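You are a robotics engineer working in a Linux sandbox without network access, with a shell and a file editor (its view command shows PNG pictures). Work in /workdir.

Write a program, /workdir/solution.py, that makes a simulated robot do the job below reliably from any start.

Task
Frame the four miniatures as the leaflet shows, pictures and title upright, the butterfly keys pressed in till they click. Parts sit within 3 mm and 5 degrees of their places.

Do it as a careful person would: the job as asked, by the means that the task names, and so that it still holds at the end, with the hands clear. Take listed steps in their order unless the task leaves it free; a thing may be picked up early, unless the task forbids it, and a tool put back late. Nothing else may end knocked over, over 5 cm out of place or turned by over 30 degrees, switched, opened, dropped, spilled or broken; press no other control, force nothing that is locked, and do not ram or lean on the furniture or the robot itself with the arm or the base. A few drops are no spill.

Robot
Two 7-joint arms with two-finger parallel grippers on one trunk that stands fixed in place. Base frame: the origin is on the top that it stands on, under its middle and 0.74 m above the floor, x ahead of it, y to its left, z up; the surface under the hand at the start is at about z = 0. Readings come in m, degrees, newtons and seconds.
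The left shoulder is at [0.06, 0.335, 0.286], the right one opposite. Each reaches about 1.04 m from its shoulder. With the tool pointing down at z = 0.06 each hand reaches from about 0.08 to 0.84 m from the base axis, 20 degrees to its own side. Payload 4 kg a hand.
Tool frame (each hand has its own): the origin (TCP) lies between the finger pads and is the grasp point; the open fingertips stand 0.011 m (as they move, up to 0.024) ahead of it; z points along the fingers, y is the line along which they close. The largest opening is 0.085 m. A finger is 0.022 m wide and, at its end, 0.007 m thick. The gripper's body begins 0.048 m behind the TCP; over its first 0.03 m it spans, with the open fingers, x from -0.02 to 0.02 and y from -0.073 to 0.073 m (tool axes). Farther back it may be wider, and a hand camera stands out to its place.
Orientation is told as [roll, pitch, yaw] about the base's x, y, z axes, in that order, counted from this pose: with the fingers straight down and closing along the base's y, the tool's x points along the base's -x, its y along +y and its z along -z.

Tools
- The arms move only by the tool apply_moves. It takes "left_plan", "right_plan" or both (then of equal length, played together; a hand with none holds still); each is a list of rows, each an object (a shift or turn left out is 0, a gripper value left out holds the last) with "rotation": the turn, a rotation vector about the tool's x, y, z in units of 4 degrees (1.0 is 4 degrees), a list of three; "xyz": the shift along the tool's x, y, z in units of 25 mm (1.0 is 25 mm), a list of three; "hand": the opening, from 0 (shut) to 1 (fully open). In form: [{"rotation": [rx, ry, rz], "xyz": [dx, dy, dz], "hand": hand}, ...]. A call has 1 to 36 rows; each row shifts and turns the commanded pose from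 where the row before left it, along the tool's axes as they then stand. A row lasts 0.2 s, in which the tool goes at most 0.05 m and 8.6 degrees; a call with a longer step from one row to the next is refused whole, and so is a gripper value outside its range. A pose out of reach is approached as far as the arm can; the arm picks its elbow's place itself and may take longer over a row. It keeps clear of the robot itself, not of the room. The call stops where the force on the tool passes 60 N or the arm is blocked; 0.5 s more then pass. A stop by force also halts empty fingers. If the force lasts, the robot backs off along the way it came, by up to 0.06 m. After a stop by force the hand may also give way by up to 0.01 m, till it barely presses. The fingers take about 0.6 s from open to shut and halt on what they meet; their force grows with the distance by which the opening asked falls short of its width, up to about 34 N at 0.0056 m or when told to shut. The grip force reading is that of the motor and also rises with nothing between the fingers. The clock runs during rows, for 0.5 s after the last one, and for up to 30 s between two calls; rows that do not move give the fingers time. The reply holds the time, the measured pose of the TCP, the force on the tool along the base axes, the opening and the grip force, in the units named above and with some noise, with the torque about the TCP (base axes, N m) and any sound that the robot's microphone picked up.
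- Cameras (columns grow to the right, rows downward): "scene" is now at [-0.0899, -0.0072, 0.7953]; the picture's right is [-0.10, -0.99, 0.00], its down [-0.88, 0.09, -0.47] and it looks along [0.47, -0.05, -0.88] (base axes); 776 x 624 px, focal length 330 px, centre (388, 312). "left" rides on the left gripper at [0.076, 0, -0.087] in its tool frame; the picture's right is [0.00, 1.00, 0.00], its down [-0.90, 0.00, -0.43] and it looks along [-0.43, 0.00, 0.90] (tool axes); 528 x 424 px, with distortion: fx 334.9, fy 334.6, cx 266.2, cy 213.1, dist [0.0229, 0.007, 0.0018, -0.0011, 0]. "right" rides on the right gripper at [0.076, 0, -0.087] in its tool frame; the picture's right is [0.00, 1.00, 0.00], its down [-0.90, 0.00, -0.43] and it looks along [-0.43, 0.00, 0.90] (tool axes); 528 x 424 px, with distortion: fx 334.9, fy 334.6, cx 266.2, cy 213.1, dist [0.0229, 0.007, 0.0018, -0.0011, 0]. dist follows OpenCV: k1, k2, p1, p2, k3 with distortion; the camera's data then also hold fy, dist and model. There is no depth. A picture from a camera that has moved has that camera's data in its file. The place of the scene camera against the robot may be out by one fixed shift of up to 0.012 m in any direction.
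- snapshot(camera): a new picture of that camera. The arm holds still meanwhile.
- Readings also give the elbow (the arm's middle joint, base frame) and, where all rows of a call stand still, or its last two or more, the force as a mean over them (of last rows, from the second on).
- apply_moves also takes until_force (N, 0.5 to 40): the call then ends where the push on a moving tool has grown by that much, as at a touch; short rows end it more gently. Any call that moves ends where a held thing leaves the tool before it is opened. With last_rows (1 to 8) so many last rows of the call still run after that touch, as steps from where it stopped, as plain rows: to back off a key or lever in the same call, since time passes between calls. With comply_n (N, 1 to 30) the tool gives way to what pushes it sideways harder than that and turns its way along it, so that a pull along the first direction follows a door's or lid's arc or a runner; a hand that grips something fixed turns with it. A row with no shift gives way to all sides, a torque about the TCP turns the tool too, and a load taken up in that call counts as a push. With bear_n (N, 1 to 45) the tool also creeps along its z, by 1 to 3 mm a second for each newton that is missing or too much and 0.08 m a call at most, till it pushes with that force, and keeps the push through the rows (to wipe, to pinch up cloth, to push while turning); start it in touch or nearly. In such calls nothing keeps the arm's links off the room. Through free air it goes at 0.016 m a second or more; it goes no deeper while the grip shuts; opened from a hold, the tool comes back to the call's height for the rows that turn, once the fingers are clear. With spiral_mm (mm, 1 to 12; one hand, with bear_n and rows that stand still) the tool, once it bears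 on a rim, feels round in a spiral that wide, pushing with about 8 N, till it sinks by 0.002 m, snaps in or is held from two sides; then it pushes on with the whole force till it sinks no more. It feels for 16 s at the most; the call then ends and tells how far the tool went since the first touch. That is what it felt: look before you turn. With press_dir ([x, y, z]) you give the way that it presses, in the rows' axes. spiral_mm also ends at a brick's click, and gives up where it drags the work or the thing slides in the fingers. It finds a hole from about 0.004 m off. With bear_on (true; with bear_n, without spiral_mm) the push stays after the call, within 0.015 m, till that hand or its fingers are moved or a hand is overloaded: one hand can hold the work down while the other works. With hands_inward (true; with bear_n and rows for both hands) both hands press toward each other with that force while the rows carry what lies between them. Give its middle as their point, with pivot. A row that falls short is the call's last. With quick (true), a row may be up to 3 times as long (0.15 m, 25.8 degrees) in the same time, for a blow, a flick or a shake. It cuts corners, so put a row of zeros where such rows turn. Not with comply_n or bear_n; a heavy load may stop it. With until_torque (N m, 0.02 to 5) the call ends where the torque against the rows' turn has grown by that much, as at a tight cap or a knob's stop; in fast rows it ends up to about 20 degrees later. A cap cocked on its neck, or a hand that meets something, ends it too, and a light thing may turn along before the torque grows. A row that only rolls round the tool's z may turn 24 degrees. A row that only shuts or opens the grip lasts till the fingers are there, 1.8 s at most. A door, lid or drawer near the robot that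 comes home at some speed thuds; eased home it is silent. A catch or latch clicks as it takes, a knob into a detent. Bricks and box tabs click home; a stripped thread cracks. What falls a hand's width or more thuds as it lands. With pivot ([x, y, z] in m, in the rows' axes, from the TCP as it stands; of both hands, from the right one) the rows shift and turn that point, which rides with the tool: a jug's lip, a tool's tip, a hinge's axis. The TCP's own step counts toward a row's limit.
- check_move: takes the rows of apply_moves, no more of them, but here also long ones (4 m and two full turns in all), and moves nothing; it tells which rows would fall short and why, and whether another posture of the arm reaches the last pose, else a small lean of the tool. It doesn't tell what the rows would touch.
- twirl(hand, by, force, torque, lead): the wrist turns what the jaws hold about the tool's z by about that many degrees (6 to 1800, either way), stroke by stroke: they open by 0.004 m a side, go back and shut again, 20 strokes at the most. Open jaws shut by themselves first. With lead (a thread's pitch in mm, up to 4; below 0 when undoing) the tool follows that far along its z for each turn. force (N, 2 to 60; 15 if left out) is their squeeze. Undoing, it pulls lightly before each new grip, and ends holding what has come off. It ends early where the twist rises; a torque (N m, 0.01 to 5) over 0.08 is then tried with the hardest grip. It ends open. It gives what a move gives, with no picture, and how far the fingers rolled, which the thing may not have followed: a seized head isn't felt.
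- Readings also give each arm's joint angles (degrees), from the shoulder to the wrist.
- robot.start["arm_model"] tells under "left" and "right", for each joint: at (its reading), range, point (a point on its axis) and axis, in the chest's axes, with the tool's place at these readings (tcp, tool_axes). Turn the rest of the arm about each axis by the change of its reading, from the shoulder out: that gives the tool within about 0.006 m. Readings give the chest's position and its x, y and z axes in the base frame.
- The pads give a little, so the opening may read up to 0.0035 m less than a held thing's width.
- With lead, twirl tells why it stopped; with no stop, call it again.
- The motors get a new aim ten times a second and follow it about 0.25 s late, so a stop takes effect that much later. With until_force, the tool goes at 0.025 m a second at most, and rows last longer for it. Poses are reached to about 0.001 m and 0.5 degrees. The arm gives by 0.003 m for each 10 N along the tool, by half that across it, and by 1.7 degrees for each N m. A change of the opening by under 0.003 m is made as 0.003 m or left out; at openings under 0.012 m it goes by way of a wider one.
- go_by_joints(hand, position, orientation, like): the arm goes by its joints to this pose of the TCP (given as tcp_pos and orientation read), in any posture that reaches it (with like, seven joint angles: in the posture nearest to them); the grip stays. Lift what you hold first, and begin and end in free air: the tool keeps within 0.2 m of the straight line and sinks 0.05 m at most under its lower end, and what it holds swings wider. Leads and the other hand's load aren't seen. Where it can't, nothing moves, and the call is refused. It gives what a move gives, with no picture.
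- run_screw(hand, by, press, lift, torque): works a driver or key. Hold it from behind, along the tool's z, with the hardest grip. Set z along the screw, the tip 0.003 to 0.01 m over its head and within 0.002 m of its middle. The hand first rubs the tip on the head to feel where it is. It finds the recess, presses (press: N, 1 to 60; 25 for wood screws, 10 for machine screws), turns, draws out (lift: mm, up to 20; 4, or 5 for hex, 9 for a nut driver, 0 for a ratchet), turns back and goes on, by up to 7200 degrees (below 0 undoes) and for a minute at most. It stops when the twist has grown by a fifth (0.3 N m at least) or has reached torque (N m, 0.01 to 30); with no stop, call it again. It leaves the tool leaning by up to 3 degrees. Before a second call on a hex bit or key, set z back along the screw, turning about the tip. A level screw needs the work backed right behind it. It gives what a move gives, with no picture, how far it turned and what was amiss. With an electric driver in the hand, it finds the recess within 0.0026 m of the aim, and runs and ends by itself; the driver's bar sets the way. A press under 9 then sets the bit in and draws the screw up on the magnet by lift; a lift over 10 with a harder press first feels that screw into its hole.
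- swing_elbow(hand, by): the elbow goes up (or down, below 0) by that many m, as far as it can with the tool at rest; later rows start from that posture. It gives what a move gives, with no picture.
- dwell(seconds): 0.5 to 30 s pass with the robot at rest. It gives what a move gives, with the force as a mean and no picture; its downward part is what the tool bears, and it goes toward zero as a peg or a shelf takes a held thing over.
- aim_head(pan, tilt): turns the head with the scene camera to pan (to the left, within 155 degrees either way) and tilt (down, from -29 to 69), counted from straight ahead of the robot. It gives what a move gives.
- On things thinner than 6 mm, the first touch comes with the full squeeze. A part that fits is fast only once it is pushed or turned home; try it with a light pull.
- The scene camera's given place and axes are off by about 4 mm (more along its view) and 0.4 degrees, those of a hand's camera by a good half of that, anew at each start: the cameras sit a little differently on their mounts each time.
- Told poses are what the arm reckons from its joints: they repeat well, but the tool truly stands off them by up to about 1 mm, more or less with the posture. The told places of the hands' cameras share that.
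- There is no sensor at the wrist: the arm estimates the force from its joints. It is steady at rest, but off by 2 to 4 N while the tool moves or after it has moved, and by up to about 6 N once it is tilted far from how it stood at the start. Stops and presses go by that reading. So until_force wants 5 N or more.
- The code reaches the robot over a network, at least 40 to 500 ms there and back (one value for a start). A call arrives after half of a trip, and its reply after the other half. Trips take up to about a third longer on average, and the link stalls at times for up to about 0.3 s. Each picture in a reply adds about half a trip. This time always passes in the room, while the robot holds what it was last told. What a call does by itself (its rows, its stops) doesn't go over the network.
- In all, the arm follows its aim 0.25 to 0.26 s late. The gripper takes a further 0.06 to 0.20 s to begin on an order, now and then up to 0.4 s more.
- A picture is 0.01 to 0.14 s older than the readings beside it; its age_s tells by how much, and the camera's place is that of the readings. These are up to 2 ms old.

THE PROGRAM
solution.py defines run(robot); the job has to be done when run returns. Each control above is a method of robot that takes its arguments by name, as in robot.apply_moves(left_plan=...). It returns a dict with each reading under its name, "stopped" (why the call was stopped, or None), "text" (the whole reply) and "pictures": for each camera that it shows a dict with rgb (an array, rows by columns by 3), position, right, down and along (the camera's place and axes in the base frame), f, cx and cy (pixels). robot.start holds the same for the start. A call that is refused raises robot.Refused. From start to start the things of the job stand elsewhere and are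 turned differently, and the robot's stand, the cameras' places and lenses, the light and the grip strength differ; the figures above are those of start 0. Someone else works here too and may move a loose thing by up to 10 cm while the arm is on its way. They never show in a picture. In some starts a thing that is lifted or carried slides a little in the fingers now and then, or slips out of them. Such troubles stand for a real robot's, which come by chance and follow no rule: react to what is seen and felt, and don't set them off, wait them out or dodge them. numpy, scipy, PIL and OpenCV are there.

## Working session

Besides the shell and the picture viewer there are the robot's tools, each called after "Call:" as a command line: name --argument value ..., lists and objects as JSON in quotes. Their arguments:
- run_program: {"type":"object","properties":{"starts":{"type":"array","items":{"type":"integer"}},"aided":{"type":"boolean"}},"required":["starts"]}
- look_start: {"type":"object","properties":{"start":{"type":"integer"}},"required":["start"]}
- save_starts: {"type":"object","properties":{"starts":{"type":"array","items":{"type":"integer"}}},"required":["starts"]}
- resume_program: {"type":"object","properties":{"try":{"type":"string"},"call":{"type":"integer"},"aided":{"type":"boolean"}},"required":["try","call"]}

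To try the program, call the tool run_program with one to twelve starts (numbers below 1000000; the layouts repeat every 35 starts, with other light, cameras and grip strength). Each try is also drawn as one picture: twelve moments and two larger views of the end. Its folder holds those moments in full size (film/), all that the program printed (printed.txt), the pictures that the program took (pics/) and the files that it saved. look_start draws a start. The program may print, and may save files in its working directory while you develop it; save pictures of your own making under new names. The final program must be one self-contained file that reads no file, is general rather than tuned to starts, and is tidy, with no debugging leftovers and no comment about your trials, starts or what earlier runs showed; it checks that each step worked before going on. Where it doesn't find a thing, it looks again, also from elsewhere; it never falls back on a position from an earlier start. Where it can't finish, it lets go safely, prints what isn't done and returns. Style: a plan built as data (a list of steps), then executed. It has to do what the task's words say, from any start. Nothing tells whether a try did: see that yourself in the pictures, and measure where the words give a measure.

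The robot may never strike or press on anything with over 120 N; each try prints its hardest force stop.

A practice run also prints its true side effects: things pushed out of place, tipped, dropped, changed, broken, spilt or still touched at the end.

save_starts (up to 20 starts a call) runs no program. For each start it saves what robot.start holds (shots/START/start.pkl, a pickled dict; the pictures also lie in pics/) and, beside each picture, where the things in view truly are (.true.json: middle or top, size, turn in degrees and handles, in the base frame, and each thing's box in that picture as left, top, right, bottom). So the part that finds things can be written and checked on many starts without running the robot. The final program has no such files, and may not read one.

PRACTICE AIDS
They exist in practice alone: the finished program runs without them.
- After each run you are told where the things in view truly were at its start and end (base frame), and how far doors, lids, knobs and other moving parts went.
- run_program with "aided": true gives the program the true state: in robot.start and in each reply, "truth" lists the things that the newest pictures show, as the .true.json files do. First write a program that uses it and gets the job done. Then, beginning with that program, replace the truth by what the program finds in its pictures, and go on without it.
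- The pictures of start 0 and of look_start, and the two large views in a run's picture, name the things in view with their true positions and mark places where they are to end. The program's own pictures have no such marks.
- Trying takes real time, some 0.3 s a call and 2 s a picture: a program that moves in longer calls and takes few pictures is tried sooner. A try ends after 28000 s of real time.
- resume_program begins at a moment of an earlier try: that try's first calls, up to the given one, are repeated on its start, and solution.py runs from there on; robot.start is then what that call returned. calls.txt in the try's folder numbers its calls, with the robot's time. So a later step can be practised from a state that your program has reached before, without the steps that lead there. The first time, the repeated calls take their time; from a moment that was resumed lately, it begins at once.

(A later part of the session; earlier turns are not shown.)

```bash
cd /workdir && cat parts/f_motion.py parts/g_telling.py
```

```text
# ---------------------------------------------------------------- moving

class Trouble(Exception):
    """A step went wrong; it may be tried again."""


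def tool_in(reading, hand):
    return pose(*(1000 * np.array(reading[f'{hand}_tcp_pos'])), *reading[f'{hand}_orientation']) @ DOWN


class Arms:
    """The robot's controls in mm and poses.  One hand works while the other is parked."""

    def __init__(self, robot):
        self.robot, self.reading = robot, robot.start
        self.camera = {hand: inv(tool_in(robot.start, hand)) @ told_pose(robot.start['pictures'][hand])
                       for hand in HANDS}
        self.room = None
        self.hand = None    # the one at work
        self.aim = None     # its commanded pose, from which rows count
        self.load = None    # (kind, the tool's pose in the part's frame) of what it holds
        self.width = None   # of what it holds
        self.fallen = []    # where the part that last slipped out of the fingers may be
        self.heard = ''

    @property
    def tool(self):
        return tool_in(self.reading, self.hand)

    @property
    def opening(self):
        return 1000 * self.reading[f'{self.hand}_grip_width']

    @property
    def joints(self):
        return {hand: np.array(self.reading[f'{hand}_joint angles']) for hand in HANDS}

    @property
    def balls(self):
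        return np.vstack([hand_balls(self.opening)] + ([load_balls(*self.load)] if self.load else []))

    def look(self):
        view = View(self.robot.snapshot(camera=self.hand)['pictures'][self.hand], self.tool @ self.camera[self.hand])
        for corners in finger_solids(self.opening):
            view.hide(carry(self.tool, corners))
        view.hide(carry(self.room.leaflet, LEAFLET))
        return view

    def note(self, reply):
        """Takes in a reply; tells whether the call was stopped."""
        before, self.reading = self.tool, reply
        if reply['stopped']:
            self.aim = self.tool
        self.heard += str(reply.get('heard', ''))
        if self.load and (self.opening < self.width - 4 or 'left the tool' in str(reply['stopped'])):
            kind, self.load, self.aim = self.load[0], None, self.tool
            way = math.dist(before[:2, 3], self.tool[:2, 3]) + 1
            self.fallen = [Part(kind, between(self.tool, before, min(back / way, 1)), lost=True)
                           for back in np.arange(50, way + 100, 120)]
            raise Trouble(f'the {kind.name} slipped out of the fingers')
        return bool(reply['stopped'])

    def play(self, rows, **options):
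        return self.note(self.robot.apply_moves(**{f'{self.hand}_plan': rows}, **options))

    def move(self, *poses, stride=30.0, opening=None, again=True, **options):
        """Goes straight through these poses; tells whether it was stopped on the way."""
        rows, path = [], [self.aim]
        for goal in poses:
            distance, angle = apart(path[-1], goal)
            for left in range(max(1, math.ceil(distance / stride), math.ceil(angle / 6)), 0, -1):
                now, then = path[-1], between(path[-1], goal, 1 / left)
                rows.append({'xyz': ((inv(now) @ then)[:3, 3] / 25).tolist(),
                             'rotation': (turn_between(now, then) / 4).tolist()})
                path.append(then)
        if opening is not None:
            rows[0]['hand'] = min(1.0, opening / FULL_OPENING)
        for first in range(0, len(rows), 36):
            stopped = self.play(rows[first:first + 36], **options)
            fell_short = 'out of reach' in self.reading['text']
            if stopped:
                if 'as much as was asked' in self.reading['stopped'] and not fell_short:
                    self.aim = nearest_on(path[first:first + 37], self.tool[:3, 3])
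                return True
            if fell_short:
                self.aim = self.tool
                if again:
                    return self.move(poses[-1], stride=stride / 2, again=False, **options)
                if apart(self.tool, poses[-1])[0] > 2:
                    raise Trouble('the arm cannot get there')
                return False
        self.aim = path[-1]
        return False

    def feel(self, *poses, force=8.0):
        """Goes slowly through these poses; tells whether it met something."""
        return self.move(*poses, stride=3.0, until_force=force)

    def bear(self, force, **options):
        """Presses straight down with this force."""
        self.play([{'xyz': [0, 0, 0]}] * 3, bear_n=force, press_dir=(-self.tool[2, :3]).tolist(), **options)
        self.aim = self.tool

    def set_fingers(self, opening):
        self.play([{'hand': float(np.clip(opening / FULL_OPENING, 0, 1))}, {'xyz': [0, 0, 0]}])

    def rise(self, height=SAFE_HEIGHT + 6):
        """Lifts the hand straight up till it and its load are this far above the bench."""
        missing = height - (moved_balls(self.tool, self.balls) @ (0, 0, 1, -1)).min()
        if missing > 3:
            self.move(raised(self.aim, min(missing, 12)), raised(self.aim, missing), stride=15)

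    def travel(self, goal, joints=None):
        """Takes the working hand through free air to a pose."""
        if joints is None:
            joints = self.room.posture(self.hand, [goal], self.balls)[1]
        if joints is None:
            raise Trouble('a pose is out of reach')
        self.rise()
        for lift in (0, 30, 120, 240):
            stops = self.room.route(self.hand, (self.tool, self.joints[self.hand]), (goal, joints), self.balls, lift)
            try:
                for T, like in stops or ():
                    orientation = Rotation.from_matrix((T @ DOWN)[:3, :3]).as_euler('xyz', degrees=True)
                    if self.note(self.robot.go_by_joints(hand=self.hand, position=(T[:3, 3] / 1000).tolist(),
                                                         orientation=orientation.tolist(), like=like.tolist())):
                        raise Trouble('the arm was stopped on its way')
                    self.aim = T
            except self.robot.Refused:
                continue
            if stops:
                return
        raise Trouble('there is no free way for the arm')

    def easiest(self, options, balls):
        """Of several (hand, poses, cost), the hand, poses and first joint angles that take the least effort."""
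        best = (math.inf, None)
        for hand, poses, cost in options:
            cost += 3 * (hand != self.hand)
            effort, joints = self.room.posture(hand, poses, balls) if cost < best[0] else (0, None)
            if joints is not None:
                cost += effort + abs(joints - self.joints[hand]).max() / 60
                best = min(best, (cost, (hand, poses, joints)), key=lambda choice: choice[0])
        if best[1] is None:
            raise Trouble('neither hand can get there')
        return best[1]

    def survey_from(self, point, height):
        """Two pictures of a point's surroundings, taken side by side by the hand that gets there best."""
        aims = [(tilt, pose(*point, yaw=yaw) @ pose(pitch=tilt) @ pose(z=height) @ DOWN)
                for tilt in (10, 25, -10, 40) for yaw in range(0, 360, 45)]
        hand, (first, second), joints = self.easiest([(hand, [T @ pose(y=-25), T @ pose(y=25)], abs(tilt - 10) / 8)
                                                      for tilt, T in aims for hand in HANDS], hand_balls(FULL_OPENING))
        self.use(hand)
        self.open_wide()
        self.travel(first, joints)
        views = [self.look()]
        self.move(second)
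        return views + [self.look()]

    def open_wide(self):
        if self.opening < FULL_OPENING - 5:
            self.rise()
            self.set_fingers(FULL_OPENING)

    def park(self):
        if self.hand:
            self.travel(*parked(self.hand))
        self.hand = None

    def use(self, hand):
        if hand != self.hand:
            self.park()
            self.hand = hand
            self.aim = self.tool


# ---------------------------------------------------------------- making things out

def blankness(view, T, start, end):
    """How bright a stretch of the plate's line of lettering is against the brass beside it."""
    along = np.arange(start, end, 0.4)
    line, beside = (view.brightness(T, along, across, PLATE.height).mean()
                    for across in (np.arange(-2, 2.1, 0.5), (-6, -5, 5, 6)))
    return line / (beside + 1)


def shows_peg_holes(view, T):
    """Whether a moulding on its side has two dark dots, as far apart as the pegs, on its face towards y."""
    face = view.brightness(T @ pose(y=MOULDING.height / 2, roll=90), np.arange(-85, 86), np.arange(13, 20), 0)
    darkest = cv2.blur(face, (3, 3)).min(axis=0)
    return np.maximum(darkest[:-100], darkest[100:]).min() < 0.68 * np.median(face)


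def upright(view, kind, T):
    """The pose turned so that its y points to the top of the picture, the title or a moulding on its side."""
    def sky(T):
        across, band = np.arange(-24, 25, 2.0), np.arange(12, 25, 2.0)
        upper, lower = (view.brightness(T, across, side * band, MINIATURE.height).mean() for side in (1, -1))
        return upper - lower

    def word_gap(T):
        return blankness(view, T, -7.6, -6)

    if kind.shape is MINIATURE:
        return max((T @ pose(yaw=turn) for turn in (0, 90, 180, 270)), key=sky)
    if kind in TUMBLED_MOULDINGS:
        facing = T @ pose(yaw=180 * (carry(inv(T), view.pose[:3, 3])[1] < 0))
        return facing @ pose(yaw=180 * shows_peg_holes(view, facing))
    return max((T, T @ pose(yaw=180)), key=word_gap) if kind is TITLE else T


def has_pins(view, T):
    """Whether something stands out from a moulding at both places of the pins."""
    def contrast(place):
        pin, beside = (view.sample(view.tones, view.project(carry(T @ place, points)))
                       for points in (box((-1.5, 0, 1.5), (-1.5, 0, 1.5), (24, 27, 30)),
                                      box((-16, -12, 12, 16), (-2, 0, 2), [MOULDING.height])))
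        return np.percentile(np.linalg.norm(pin - np.median(beside, axis=0), axis=1), 80)

    return bool(min(contrast(place) for _, place in PINS) > 0.2)


def likely_poses(view, kind, centre, half, floor, least):
    step, turn = max(1.0, kind.shape.radius / 50), min(10, round(300 / kind.shape.radius))
    found = sweep(view, kind.shape, kind.colour, centre, (half, half), step, range(0, kind.period, turn), floor, 3)
    return [T for score, T in found if score > least]


def right_face(view, kind, sighting):
    """Whether a flat plate shows its holes, and its lettering or its bare back as this kind does."""
    return (kind.shape is not PLATE or sighting.seen < 0.75
            or (blankness(view, sighting.pose, -26, 26) > 0.94) == kind.tumbled
            and refine([view], HOLES, sighting.pose, (0.5, 0.5, 0.05, 0.02, 0.02, 0.5), ()).support > 0.3)


def genuine(view, kind, sighting, least=None):
    """Whether a sighting has the edges, the colour, all the sides and the face of this kind of part."""
    return (sighting.support > (least or (0.68 if kind.name == KEYS.name else 0.56))
            and sighting.seen > 0.75 * kind.tumbled
            and colour_share(view, kind.shape, kind.colour, sighting.pose) > 0.35
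            and weakest_side(view, kind.shape, sighting.pose) > 0.22
            and right_face(view, kind, sighting))


def distinct(found, obstacles=()):
    """The (kind, sighting) pairs, likeliest first, without those that overlap a likelier one."""
    def likelihood(pair):
        kind, sighting = pair
        underside, ground = ground_under(kind.shape, sighting.pose, obstacles, 2)
        level_and_free = lean_of(sighting.pose) < 0.5 and (underside > ground - 4).all()
        return (sighting.support + 0.1 * level_and_free - 0.04 * kind.tumbled
                - 0.08 * (kind.shape in (KEY_ON_END, PLATE_ON_SIDE)))

    kept = []
    for kind, sighting in sorted(found, key=likelihood, reverse=True):
        face = carry(sighting.pose, kind.shape.face[::5])
        if all((better.shape.depth(carry(inv(seen.pose), face)) > -2).mean() < 0.15 for better, seen in kept):
            kept.append((kind, sighting))
    return kept


def ground_under(prism, T, obstacles, margin=0.0):
    """The heights of points on a prism's underside, and of the obstacles that reach `margin` beneath them."""
    points = carry(T, np.vstack([prism.feet[::2], prism.face[::12] * (1, 1, 0)]))
    ground = np.zeros(len(points))
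    for obstacle, P in obstacles:
        if math.dist(P[:2, 3], T[:2, 3]) < prism.radius + obstacle.radius:
            over = obstacle.depth(carry(inv(P), points)) > margin
            ground[over] = np.maximum(ground[over], P[2, 3] + obstacle.height)
    return points[:, 2], ground


def lying(view, prism, guess):
    """The fit of a part that lies on the bench.  One with sloping ends is also sought along its length."""
    fit = refine([view], prism, guess)
    if prism is not MOULDING_ON_LONG_SIDE or fit.support < 0.5:
        return fit
    return max((refine([view], prism, fit.pose @ pose(x), rings=()) for x in range(-40, 41, 4)),
               key=lambda sighting: sighting.support)


def resting(views, prism, guess, obstacles):
    """The fit of a part that lies on some of the obstacles, or None."""
    fit = refine(views, prism, refine(views[:1], prism, guess, ASKEW).pose, ASKEW)
    underside, ground = ground_under(prism, fit.pose, obstacles)
    if fit.seen < 0.8 or not ground.any() or abs((underside - ground).min()) > 11 or underside.min() < -4:
        return None
    if np.ptp(ground) == 0 and ground[0] > BOARD.height + 5:
        return refine(views, prism, pose(*fit.pose[:2, 3], ground[0], yaw=yaw_of(fit.pose)), rings=(3,))
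    return fit


def spot(views, kinds, centre, half, frame, supports=(), guesses=()):
    """The parts of these kinds, as (kind, sighting), that lie round `centre` beside the frame or on a support."""
    found = []
    for kind, floor in itertools.product(kinds, (0, 12, 26, 37) if supports else (0,)):
        for T in [*guesses, *likely_poses(views[0], kind, centre, half, floor, 0.45)]:
            if floor == 0 and not ground_under(kind.shape, T, frame, 6)[1].any():
                found.append((kind, lying(views[0], kind.shape, T), None))
            if ground_under(kind.shape, T, supports, -3)[1].max() > max(0, floor - 5):
                found.append((kind, resting(views, kind.shape, T, supports), 0.78 if kind.tumbled else None))
    found = [(kind, fit) for kind, fit, least in found if fit and genuine(views[0], kind, fit, least)]
    shapes = [kind.shape for kind in kinds] + [prism for prism, _ in frame]
    return distinct(found, [(prism, P) for prism, P in supports if prism not in shapes])


def solve_camera(views, tools, rough):
    """A hand camera's true pose on its tool and the board's pose, from pictures of the pegs."""
    centres, pixels = np.array([carry(T, (0, 0, 5)) for T in PEGS]), []
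    for view in views:
        yaws = yaw_of(rough) + np.arange(-4, 5, 2)
        guess = raised(sweep(view, BOARD, 'black', rough[:2, 3], (40, 40), 2, yaws, count=1)[0][1], BOARD.height)
        pegs = refine([view], Group((PEG, T) for T in PEGS), guess, (6, 6, 8, 1, 1, 3), (4, 8), (0, -6, 6))
        if pegs.support < 0.6:
            raise Trouble('the pegs are not to be seen')
        pixels.append(view.project(carry(pegs.pose, centres)))

    def misses(x):
        points = carry(rough @ pose(x[6], x[7], yaw=x[8]), centres)
        errors = [(view.pixels(carry(inv(view.pose @ pose(*x[:6])), points)) - at)[view.shows(at)].ravel()
                  for view, at in zip(views, pixels)]
        return np.concatenate([np.concatenate(errors) / 0.25, x / (4, 4, 5, 0.4, 0.4, 0.4, 30, 30, 5)])

    x = least_squares(misses, np.zeros(9)).x
    return inv(tools[0]) @ views[0].pose @ pose(*x[:6]), rough @ pose(x[6], x[7], yaw=x[8])


def held_pose(view, kind, expected, tool):
    """A held part's pose.  The jaws fix it across; between them it may have slid down or swung."""
    jaws = pose(yaw=90 * round(yaw_of(inv(expected) @ tool @ DOWN) / 90))
    shape, guess = Group([(IN_HAND[kind.shape], inv(jaws))]), expected @ jaws
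    across, twist = (0.1, 0.03) if kind is KEYS else (2, 1.0)
    starts = [(pose(x), (2, 0.1, 0.1)) for x in (0, -2, 2, -4, 4)]
    starts += [(pose(z=z), (0.03, 2, 0.03)) for z in (0, -2, -3.5, -5)]
    if kind is not KEYS:
        starts += [(pose(x, 0, z, pitch=pitch), (6, 5, 10))
                   for x in (0, -4, 4) for z in (0, -4) for pitch in (0, -5, 5)]

    def likelihood(sighting):
        slip = inv(guess) @ sighting.pose
        along, _, down = abs(slip[:3, 3])
        return sighting.support - 0.04 * max(0, along - 1) - 0.015 * down - 0.03 * lean_of(slip)

    best = max((refine([view], shape, guess @ start, (along, across, down, 0.1, swing, twist), (1.5,))
                for start, (along, down, swing) in starts), key=likelihood)
    return replace(best, pose=best.pose @ inv(jaws))
```

```bash
cd /workdir && sed -n 1,330p parts/h_job.py
```

```text
# ---------------------------------------------------------------- the job

@dataclass(eq=False)
class Place:
    """One part's place in the finished frame."""
    name: str
    kind: Kind
    seat: np.ndarray    # in the board's frame
    pinned: bool = False


class Job:
    def __init__(self, robot):
        self.robot, self.arms = robot, Arms(robot)
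        self.board = {}             # its pose as each hand's camera measures it
        self.scene_shift = pose()   # corrects the scene camera's told place
        self.loose = []             # the parts that lie about
        self.struck_off = []        # parts taken off that list; nothing is laid down where they were
        self.filled = []            # the places that have their part
        self.failed = []            # tool poses at which a grip went wrong
        self.clue = None            # where a part was last expected in vain
        self.upset = set()          # names of the kinds of which one may have tumbled
        self.roll_axis = (1, 0, 0)  # a tumbled key or plate is always rolled the same way round

    # ---- the bench

    def scene_view(self):
        picture = self.robot.snapshot(camera='scene')['pictures']['scene']
        return View(picture, self.scene_shift @ told_pose(picture))

    @staticmethod
    def find_leaflet(view, board):
        behind = board[:2, 3] + (240, 0)
        return sweep(view, LEAFLET_FOOT, 'paper', behind, (90, 150), 3, range(-110, -69, 2), count=1)[0][1]

    def find_frame(self):
        """Finds the frame and the leaflet roughly, and parks the arms."""
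        arms, view = self.arms, self.scene_view()
        score, board = sweep(view, BOARD, 'black', (350, 0), (150, 400), 4, range(-135, -45, 5), count=1)[0]
        board = raised(refine([view], BOARD, board, rings=()).pose, BOARD.height)
        leaflet = self.find_leaflet(view, board)
        for hand in HANDS:
            arms.room = Room(board, leaflet, arms.joints)
            arms.use(hand)
            arms.park()
        arms.room = Room(board, leaflet)
        if score < 1.0:
            raise Trouble('the frame back does not show well')

    def calibrate(self, hand):
        """Finds how the hand's camera really sits, and the board's pose, from two opposite views of the pegs."""
        arms, rough = self.arms, self.arms.room.board
        arms.use(hand)
        pairs = [[rough @ pose(yaw=yaw + turn) @ pose(-25, 0, 175, pitch=tilt) @ DOWN for turn in (0, 180)]
                 for tilt in (0, 10) for yaw in (0, 90, 180, 270)]

        def effort(pair):
            (first, a), (second, b) = (arms.room.posture(hand, [T], arms.balls) for T in pair)
            if a is None or b is None:
                return math.inf
            return (first + second + (abs(a - arms.joints[hand]).max() + abs(a - b).max()) / 100
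                    + 20 * sum(np.allclose(T, F) for T in pair for F in self.failed))

        views, tools = [], []
        for T in min(pairs, key=effort):
            self.failed.append(T)
            arms.travel(T)
            views.append(arms.look())
            tools.append(arms.tool)
        arms.camera[hand], self.board[hand] = solve_camera(views, tools, rough)
        self.failed.clear()
        if len(self.board) == 1:
            self.scene_shift = pose(*(self.board[hand][:2, 3] - rough[:2, 3]))
            arms.room = Room(self.board[hand], self.scene_shift @ arms.room.leaflet)

    def overviews(self):
        """Yields pictures of the bench: the scene camera's, then the parked hands' of what the arms hide from it."""
        self.arms.park()
        view, board = self.scene_view(), self.arms.room.board
        self.arms.room = Room(board, self.find_leaflet(view, board))
        yield view
        for hand in sorted(HANDS, key=lambda hand: -SIDE[hand] * board[1, 3]):
            self.arms.use(hand)
            self.arms.open_wide()
            self.arms.travel(*parked(hand))
            yield self.arms.look()

    def like(self, kind):
        return [part for part in self.loose if part.kind.name == kind.name]

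    def missing(self, kind):
        return max(0, sum(place.kind is kind and place not in self.filled for place in PLACES) - len(self.like(kind)))

    def list_parts(self, view):
        """Adds the missing parts that show in an overview to the list of loose parts."""
        room = self.arms.room
        view.hide(carry(raised(room.board, -BOARD.height), JIG_BASE.corners), 1)
        view.hide(carry(room.leaflet, LEAFLET), 1)
        for part in self.loose + self.struck_off:
            view.hide(carry(part.pose, part.kind.shape.corners), 1)
        for kind, step, turn, least in SURVEY:
            for score, T in sweep(view, kind.shape, kind.colour, (370, room.board[1, 3]), (340, 500), step,
                                  range(0, kind.period, turn), count=self.missing(kind)) if self.missing(kind) else ():
                if score > least:
                    self.loose.append(Part(kind, refine([view], kind.shape, T, (4, 4, 0.05, 0.02, 0.02, 15), ()).pose))
                    view.hide(carry(T, kind.shape.corners), 1)

    def survey(self):
        for view in self.overviews():
            self.list_parts(view)
            if not any(self.missing(place.kind) for place in PLACES):
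                return

    def ways_to_lie(self, kind):
        return WAYS_TO_LIE.get(kind.name, [kind]) if kind.name in self.upset else [kind]

    def remember(self, view, kind, sighting):
        """Puts a part that a hand's camera has seen on the list, in place of older notes of it."""
        part = Part(kind, sighting.pose)
        self.struck_off = [old for old in self.struck_off if math.dist(old.pose[:2, 3], part.pose[:2, 3]) > 40]
        for old in self.like(kind):
            distance = math.dist(old.pose[:2, 3], part.pose[:2, 3])
            if distance < 20:
                self.loose.remove(old)
                part.pinned = old.pinned
            if distance < 3 and old.sure:
                part.kind, part.sure = old.kind, True
        if sighting.seen > 0.75:
            part.pinned = has_pins(view, part.pose) if kind is MOULDINGS else None
            part.pose = upright(view, kind, part.pose)
        if part.kind in TUMBLED_KEYS + TUMBLED_TITLES and part.pose[:3, 0] @ self.roll_axis < 0:
            part.pose = part.pose @ pose(yaw=180)
        self.loose.append(part)
        return part

    def inspect(self, sought):
        """Renews the list of loose parts from a hand's picture; returns those like `sought` that show well."""
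        view, centre = self.arms.look(), sought.pose[:2, 3].copy()
        for part in self.loose:
            near = math.dist(part.pose[:2, 3], centre) < part.kind.shape.radius + 80
            if near and part is not sought and not part.askew:
                sighting = refine([view], part.kind.shape, part.pose, rings=(3,))
                if sighting.support > 0.6 and sighting.seen > 0.4:
                    part.pose = sighting.pose
        self.struck_off.append(sought)
        found = spot([view], self.ways_to_lie(sought.kind), centre, 125, self.frame(), guesses=[sought.pose])
        parts = [(self.remember(view, kind, sighting), sighting) for kind, sighting in found]
        self.loose = [part for part in self.loose if part is not sought]
        return [part for part, sighting in parts if sighting.seen > 0.75]

    def scan(self, place, centre):
        """Looks round a point for a place's part, however it lies; tells whether one turned up."""
        kind, known = place.kind, len(self.loose) + len(self.filled)
        self.upset.add(kind.name)
        views = self.arms.survey_from((*centre, 10), 110 + kind.shape.radius / 2)
        if self.sits(views, place):
            self.filled.append(place)
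        seats = [(self.board[self.arms.hand] @ full.seat)[:2, 3] for full in self.filled if full.kind is kind]
        for way, sighting in spot(views, self.ways_to_lie(kind), centre, 100, self.frame(), self.obstacles()):
            if all(math.dist(sighting.pose[:2, 3], seat) > 8 for seat in seats):
                self.remember(views[0], way, sighting)
        return len(self.loose) + len(self.filled) > known

    def trace_lost(self, place):
        """Looks where a part was dropped or disturbed."""
        clues = [part.pose[:2, 3] for part in self.loose if part.lost]
        self.loose = [part for part in self.loose if not part.lost]
        for self.clue in clues:
            if self.scan(place, self.clue):
                return

    def searches(self, place):
        """Looks ever wider for a missing part, and yields after each look."""
        for view in self.overviews():
            self.list_parts(view)
            yield True
        middle = self.arms.room.board[1, 3]
        points = [(x, middle + y) for x in (130, 290, 450, 610) for y in (0, 170, -170, 340, -340, 510, -510)]
        if self.clue is not None:
            points = [self.clue] + sorted(points, key=lambda point: math.dist(point, self.clue))
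        for point in points:
            with contextlib.suppress(Trouble):
                self.scan(place, point)
            yield True

    def frame(self):
        """The jig and the frame as it now stands, as (prism, pose)."""
        board = self.arms.room.board
        return ([(prism, raised(board, -BOARD.height)) for prism in (JIG_BASE, JIG_RIM, BOARD)]
                + [(place.kind.shape, board @ place.seat) for place in self.filled])

    def obstacles(self, but=None):
        return self.frame() + [(part.kind.shape, part.pose) for part in self.loose if part is not but]

    def free_spots(self, kind, near, but=None):
        """Poses in which a part can lie on the bench with room for the fingers, the roomy and near ones first."""
        middle, radius = self.arms.room.board[1, 3], kind.shape.radius
        obstacles = self.obstacles(but) + [(part.kind.shape, part.pose) for part in self.struck_off]
        outline = kind.shape.points[::max(1, len(kind.shape.points) // 24)]
        step, turn = (20, 30) if radius > 100 else (40, 90)
        points = sorted(((x, middle + y) for x in range(170, 520, 45) for y in range(-400, 401, step)),
                        key=lambda point: math.dist(point, near))
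        tight = []
        for point, yaw in itertools.product(points, range(0, 360, turn)):
            T = pose(*point, yaw=yaw)
            rim = carry(T, outline)
            if rim[:, 0].min() > 150 and rim[:, 0].max() < 530 and abs(rim[:, 1] - middle).max() < 440:
                room = min((-prism.depth(carry(inv(P), rim)).max() for prism, P in obstacles
                            if math.dist(point, P[:2, 3]) < prism.radius + radius + 40), default=40)
                if room >= 40:
                    yield T
                elif room > 18:
                    tight.append(T)
        yield from tight

    def room_for_hand(self, T, opening, but):
        """Whether a hand that leans low over the bench at pose T is clear of all that lies there."""
        balls = moved_balls(T, hand_balls(opening))
        balls = balls[balls[:, 2] - balls[:, 3] < 42]
        return (abs(balls[:, 1] - self.arms.room.board[1, 3]).max() < 440 and balls[:, 0].max() < 560
                and all((prism.depth(carry(inv(P), balls[:, :3])) < -balls[:, 3]).all()
                        for prism, P in self.obstacles(but)))

    # ---- taking a part

    def grasp_for(self, part, seat, but=None):
        options = grips(part, self.obstacles(but or part), self.failed)
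        return choose_grasp(self.arms.room, part, options, seat, self.arms.joints, self.arms.hand)

    def onward(self, part, place, but=None):
        """A grasp that takes a part to its seat or, if it has tumbled, rolls it over; or None."""
        if not part.kind.tumbled:
            return self.grasp_for(part, self.arms.room.board @ place.seat, but)
        for T in itertools.islice(self.free_spots(part.kind, part.pose[:2, 3], but or part), 40):
            T = rolled(part.kind, T)
            grasp = self.grasp_for(part, T, but)
            if grasp and self.room_for_hand(T @ grasp.tool, grasp.opening, but or part):
                return replace(grasp, stopover=T)
        return None

    def plan_grasp(self, part, place):
        """The grasp that takes the part on or, where that is awkward, to a stopover; None if it is out of reach."""
        grasp = None if part.askew else self.onward(part, place)
        if not grasp or grasp.cost > 22:
            for T in itertools.islice(self.free_spots(part.kind, part.pose[:2, 3], part), 0, 120, 3):
                first = self.grasp_for(part, T)
                if first and grasp and first.cost + 8 > grasp.cost:
                    break
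                if first and self.onward(Part(part.kind, T @ pose(yaw=first.turn)), place, part):
                    return replace(first, stopover=T @ pose(yaw=first.turn))
        return grasp

    def candidates(self, place):
        return [part for part in self.like(place.kind) if part.pinned in (None, place.pinned)]

    def select(self, place):
        """The loose part that suits this place best, with an eye on the places still to fill."""
        parts = self.candidates(place)
        urgent = [part for part in parts if part.askew or part.kind.tumbled or part.pinned]
        if urgent or len(parts) == 1:
            return (urgent or parts)[-1]
        places = [place] + [p for p in PLACES if p is not place and p not in self.filled
                            and (p.kind, p.pinned) == (place.kind, place.pinned)]
        grasps = [[self.onward(part, p) for part in parts] for p in places[:len(parts)]]
        return parts[linear_sum_assignment([[grasp.cost if grasp else 60 for grasp in row] for row in grasps])[1][0]]

    def approach(self, place):
        """Brings a hand over a part for this place and looks at it; returns the part and the grasp.

        Returns None if the part turns out to sit in its place."""
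        arms, searches, part, clear = self.arms, self.searches(place), None, []
        self.trace_lost(place)
        for _ in range(30):
            while place not in self.filled and not self.candidates(place):
                if not next(searches, False):
                    raise Trouble(f'no {place.kind.name} is to be found within reach')
            if place in self.filled:
                return None
            part = part or self.select(place)
            grasp = self.plan_grasp(part, place)
            if grasp is None:
                self.loose.remove(part)
                self.struck_off.append(part)
                part = None
                continue
            look = part.pose @ grasp.tool @ pose(*part.kind.look)
            if (part in clear and grasp.hand == arms.hand and np.less(apart(arms.tool, look), (30, 25)).all()
                    and abs(grasp.joints - arms.joints[arms.hand]).max() < 60):
                return part, grasp
            arms.use(grasp.hand)
            arms.open_wide()
            arms.travel(look, grasp.joints)
            if part.askew:
                return part, grasp
            expected, clear = part.pose[:2, 3], self.inspect(part)
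            near = [p for p in self.candidates(place) if math.dist(p.pose[:2, 3], expected) < 130]
            part = min(near, key=lambda p: math.dist(p.pose[:2, 3], expected), default=None)
            if not clear:
                self.clue = expected
        raise Trouble(f'no {place.kind.name} could be made out from near')

    def check_before_grip(self, part):
        """Measures the part once more from just above it."""
        view, sigma = self.arms.look(), (3, 3, 0.3, 1, 1, 3) if part.askew else LYING
        fits = [(way, refine([view], way.shape, part.pose, sigma)) for way in self.ways_to_lie(part.kind)]
        found = distinct((way, sighting) for way, sighting in fits
                         if sighting.support > (0.45 if way.shape is PLATE else 0.55)
                         and right_face(view, way, sighting) and np.less(apart(sighting.pose, part.pose), (4, 8)).all())
        if not found:
            part.lost = part.askew
            raise Trouble(f'the {part.kind.name} is no longer where it was')
        kind, part.pose = found[0][0], found[0][1].pose
        if kind is not part.kind and not part.sure:
            part.kind, part.sure = kind, True
            raise Trouble(f'the {kind.name} lies on another face than it seemed')

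    def pick(self, part, grasp):
        """Grips the part and lifts it."""
        arms, kind = self.arms, part.kind

        def over(height):
            return part.pose @ pose(z=height) @ grasp.tool

        self.failed.append(over(0))
        if apart(arms.tool, over(0))[1] > 25:
            arms.travel(over(100), arms.room.posture(arms.hand, [over(100), over(0)], arms.balls)[1])
        arms.move(over(kind.shape.height + 14), opening=grasp.opening)
        self.check_before_grip(part)
        arms.feel(over(kind.shape.height + 4), over(0))
        part.lost = True
```

```bash
cd /workdir && sed -n 330,600p parts/h_job.py
```

```text
        part.lost = True
        if math.dist(arms.tool[:3, 3], over(0)[:3, 3]) > 2:
            raise Trouble(f'the fingers met something beside the {kind.name}')
        arms.set_fingers(0)
        if not -3.5 < arms.opening - grasp.width < 2:
            arms.set_fingers(grasp.opening)
            raise Trouble(f'the fingers did not close on the {kind.name}')
        self.failed.pop()
        self.loose.remove(part)
        error = inv(over(0)) @ arms.tool
        arms.load = (kind, grasp.tool @ pose(error[0, 3], 0, error[2, 3], pitch=turn_between(pose(), error)[1]))
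        arms.width, arms.heard, self.clue = arms.opening, '', None
        arms.rise()

    def let_go(self, away):
        """Opens the fingers a little and draws them back in this direction."""
        arms = self.arms
        arms.load = None
        arms.set_fingers(arms.width + 5)
        arms.move(*(pose(*np.multiply(away, distance)) @ arms.aim for distance in (12, 35)), stride=12)

    def lay_down(self, spots):
        """Lays the held part on the bench, in the first of these poses that the hand can reach."""
        arms, (kind, held) = self.arms, self.arms.load
        for T in spots:
            above = raised(T @ held, SAFE_HEIGHT + 6)
            joints = arms.room.posture(arms.hand, [above, T @ held], arms.balls)[1]
            if joints is not None:
                arms.travel(above, joints)
                arms.move(raised(T @ held, 30))
                arms.feel(raised(T @ held, -8), force=6)
                doubtful = abs(arms.tool[2, 3] - (T @ held)[2, 3]) > 5
                self.loose.append(Part(kind, pose(*T[:2, 3], yaw=yaw_of(T)), lost=doubtful))
                self.roll_axis = T[:3, 0]
                return self.let_go(-arms.tool[:3, 2])
        raise Trouble(f'there is no room to lay the {kind.name} down')

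    # ---- putting it in

    def landmarks(self, place, mouldings=False):
        """The bare pegs, and if wanted the other mouldings, as shapes with their poses on the board."""
        sides = [p for p in self.filled + [place] * mouldings if p.kind is MOULDINGS]
        return ([(PEG, T) for T in PEGS if all(math.dist(T[:2, 3], side.seat[:2, 3]) > 55 for side in sides)]
                + [(MOULDING_TOP, side.seat) for side in sides if mouldings and side is not place])

    def target(self, place):
        """What is measured to find a place, as a shape in the frame of its seat."""
        if place.kind is KEYS:
            return RECESS
        if place.kind is TITLE:
            marks = [(MOULDING_TOP, BOTTOM.seat)] + [(pin, BOTTOM.seat @ T) for pin, T in PINS]
        else:
            marks = self.landmarks(place)
        return Group((shape, inv(place.seat) @ T) for shape, T in marks)

    def measure(self, place):
        """Measures the held part and its seat in one picture; returns the seat."""
        arms, (kind, held) = self.arms, self.arms.load
        view = arms.look()
        part = held_pose(view, kind, arms.tool @ inv(held), arms.tool)
        if part.support < 0.45 or apart(part.pose, arms.tool @ inv(held))[1] > 12:
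            raise Trouble(f'the {kind.name} is not square in the fingers')
        arms.load = (kind, inv(part.pose) @ arms.tool)
        view.hide(carry(part.pose, kind.shape.corners))
        sigma = (3, 3, 0.05, 0.02, 0.02, 0.1) if kind is KEYS else (3, 3, 0.3, 0.1, 0.1, 1)
        seat = refine([view], self.target(place), self.board[arms.hand] @ place.seat, sigma, (2, 4))
        if seat.support < 0.4:
            raise Trouble(f'the place of the {place.name} cannot be made out')
        return seat.pose

    def insert(self, seat):
        """Lowers the held part into its seat, feeling round if it catches; tells whether it went in."""
        arms, (kind, held) = self.arms, self.arms.load

        def standing():
            return carry(inv(seat) @ arms.tool @ inv(held), (0, 0, 0))[2] - kind.stop

        aside = pose(y=-2.5) if kind is MOULDINGS else pose()
        arms.move(raised(seat @ aside @ held, min(kind.hover[2], kind.entry + 20)))
        arms.feel(raised(seat @ aside @ held, kind.entry + 4), raised(seat @ held, kind.entry + 3),
                  raised(seat @ held, kind.stop or -6))
        if 1.7 < standing() < kind.entry + 5:
            arms.bear(15, spiral_mm=4)
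        if kind is TITLE and standing() < 3.5:
            arms.feel(raised(arms.aim, -10), force=15)
        return standing() < (2.4 if kind.shape is MINIATURE else 3.5)

    def sits(self, views, place):
        """Whether the pictures show the place's part within 3 mm and 5 degrees of its seat, the right way up."""
        kind, board = place.kind, self.board[self.arms.hand]
        marks = refine(views, Group(self.landmarks(place, mouldings=True)), board, (3, 3, 0.3, 0.1, 0.1, 0.7), (2, 4))
        seat = (marks.pose if marks.support > 0.45 else board) @ place.seat
        found = refine(views, kind.shape, raised(seat, 0.5), (3, 3, 0.5, 0.2, 0.2, 3))
        error = inv(seat) @ upright(views[0], kind, found.pose)
        shift, turn = math.hypot(*error[:2, 3]), apart(error, pose())[1]
        if kind.shape is MINIATURE:
            # Down in its pocket it has less play than this, and none of the black back shows within its outline.
            if shift > 2.2 or turn > 1.3 or colour_share(views[0], MINIATURE, 'black', found.pose) > 0.06:
                return False
        return found.seen > 0.7 and genuine(views[0], kind, found, 0.55) and max(shift, error[2, 3]) < 3 and turn < 5

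    def take(self, place):
        """Gets a part for the place into a hand so that it can be fitted; returns the grasp, or None if it sits."""
        for _ in range(8):
            plan = self.approach(place)
            if plan is None:
                return None
            part, grasp = plan
            self.pick(part, grasp)
            if grasp.stopover is None:
                return grasp
            self.lay_down([grasp.stopover])
        raise Trouble(f'the {place.kind.name} cannot be gripped so that it reaches its place')

    def fit(self, place):
        """Takes a part to its place in the frame and sees that it sits there."""
        arms, kind, grasp = self.arms, place.kind, self.take(place)
        if grasp is None:
            return
        turn = pose(yaw=grasp.turn)
        seat = self.board[arms.hand] @ place.seat @ turn
        hover = hover_pose(kind, seat, grasp.tool)
        joints = arms.room.posture(arms.hand, [hover, seat @ grasp.tool], hand_balls(grasp.opening))[1]
        for _ in range(2):
            arms.travel(hover, joints)
            seat = self.measure(place) @ turn
            if self.insert(seat):
                break
        else:
            raise Trouble(f'the {kind.name} does not go in')
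        self.loose.append(Part(kind, seat, lost=True))
        self.let_go((0, 0, 1))
        arms.move(seat @ grasp.tool @ pose(*kind.look), opening=FULL_OPENING)
        if not self.sits([arms.look()], place):
            raise Trouble(f'the {kind.name} does not sit in its place')
        self.loose.pop()
        self.filled.append(place)

    def press(self, place):
        """Presses a key in with the shut fingers, harder and harder, till it clicks."""
        arms = self.arms
        if place not in self.filled:
            self.fit(place)
        if 'snap' not in arms.heard:
            tops = {hand: self.board[hand] @ raised(place.seat, KEY.height + fingertip(0)) for hand in HANDS}
            pushes = [(hand, tops[hand] @ pose(yaw=spin) @ DOWN) for hand in HANDS for spin in (90, 270, 0, 180)]
            options = [(hand, [raised(T, 22), T], 0) for hand, T in pushes]
            hand, (above, T), joints = arms.easiest(options, hand_balls(0))
            arms.use(hand)
            arms.set_fingers(0)
            arms.travel(above, joints)
            for force in (22, 38):
                if 'snap' not in arms.heard:
                    arms.feel(raised(T, -32), force=force)
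            if 'snap' not in arms.heard:
                arms.bear(45)
            arms.move(above)
        if 'snap' not in arms.heard:
            self.upset.add(KEYS.name)
            self.filled.remove(place)
            self.loose.append(Part(TUMBLED_KEYS[0], raised(self.board[arms.hand] @ place.seat, 1)))
            raise Trouble('the key does not click; it has to come out again')

    def review(self):
        """Looks over the frame, from nearer where a part does not show well; what has come loose is fitted anew."""
        arms, amiss = self.arms, []
        for place in PLACES:
            if place not in self.filled:
                self.fit(place)
        views = arms.survey_from(arms.room.board[:3, 3] + (0, 0, 15), 190)
        for place in PLACES:
            if not any(self.sits([view], place) for view in views):
                seat = arms.room.board @ place.seat
                views = arms.survey_from(seat[:3, 3], 110 + place.kind.shape.radius / 2) + views[:2]
                if not any(self.sits([view], place) for view in views[:2]):
                    amiss.append(place)
        for place in amiss:
            if place in PICTURES + [NAMEPLATE]:
                self.filled.remove(place)
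                self.loose.append(Part(place.kind, arms.room.board @ place.seat, lost=True))
        if amiss:
            raise Trouble('not seen in place: ' + ', '.join(place.name for place in amiss))

    # ---- carrying out the plan

    def free_hand(self):
        """Gets the working hand empty and into free air after something went wrong."""
        arms = self.arms
        self.loose, arms.fallen = self.loose + arms.fallen, []
        if arms.load:
            self.lay_down(self.free_spots(arms.load[0], arms.tool[:2, 3]))
        if arms.hand:
            arms.rise()

    def attempt(self, step):
        """Carries out a step, trying again after trouble; tells whether it got done."""
        for _ in range(step.tries):
            try:
                self.free_hand()
                step.action(self, *step.arguments)
                return True
            except (Trouble, self.robot.Refused, ValueError, cv2.error) as trouble:
                print(f'{step.title}: {trouble}')
        return False

    def stand_clear(self):
        self.free_hand()
        self.arms.park()


@dataclass(frozen=True)
class Step:
    title: str
    action: object
    arguments: tuple = ()
    tries: int = 3


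BOTTOM = Place('pinned moulding', MOULDINGS, pose(0, -96), pinned=True)
PICTURES = [Place(MINIATURES[colour].name, MINIATURES[colour], pose(x, y))
            for colour, x, y in (('green', -36, 36), ('yellow', 36, 36), ('red', -36, -36), ('blue', 36, -36))]
SIDES = [Place(f'{name} moulding', MOULDINGS, pose(yaw=turn) @ BOTTOM.seat)
         for name, turn in (('right', 90), ('top', 180), ('left', 270))]
CORNERS = [Place(f'{name} key', KEYS, pose(yaw=turn) @ pose(96.2, 96.2, 12.5, yaw=-45))
           for name, turn in (('top right', 0), ('top left', 90), ('bottom left', 180), ('bottom right', 270))]
NAMEPLATE = Place('title plate', TITLE, raised(BOTTOM.seat, MOULDING.height))
PLACES = PICTURES + [BOTTOM] + SIDES + CORNERS + [NAMEPLATE]


def fitting(place):
    return Step(f'fit the {place.name}', Job.fit, (place,), tries=8)


def pressing(place):
    return Step(f'press the {place.name}', Job.press, (place,), tries=6)


PLAN = [
    Step('find the frame', Job.find_frame),
    *(Step(f'set up the {hand} camera', Job.calibrate, (hand,)) for hand in HANDS),
    Step('find the parts', Job.survey),
    *(fitting(place) for place in PICTURES + [BOTTOM] + SIDES),
    *(step for place in CORNERS for step in (fitting(place), pressing(place))),
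    fitting(NAMEPLATE),
    Step('look over the frame', Job.review, tries=6),
]


def run(robot):
    job, left = Job(robot), list(PLAN)
    try:
        while left and job.attempt(left[0]):
            left.pop(0)
    finally:
        job.attempt(Step('stand clear', Job.stand_clear))
        print('Not done: ' + '; '.join(step.title for step in left) if left else 'The miniatures are framed.')
```

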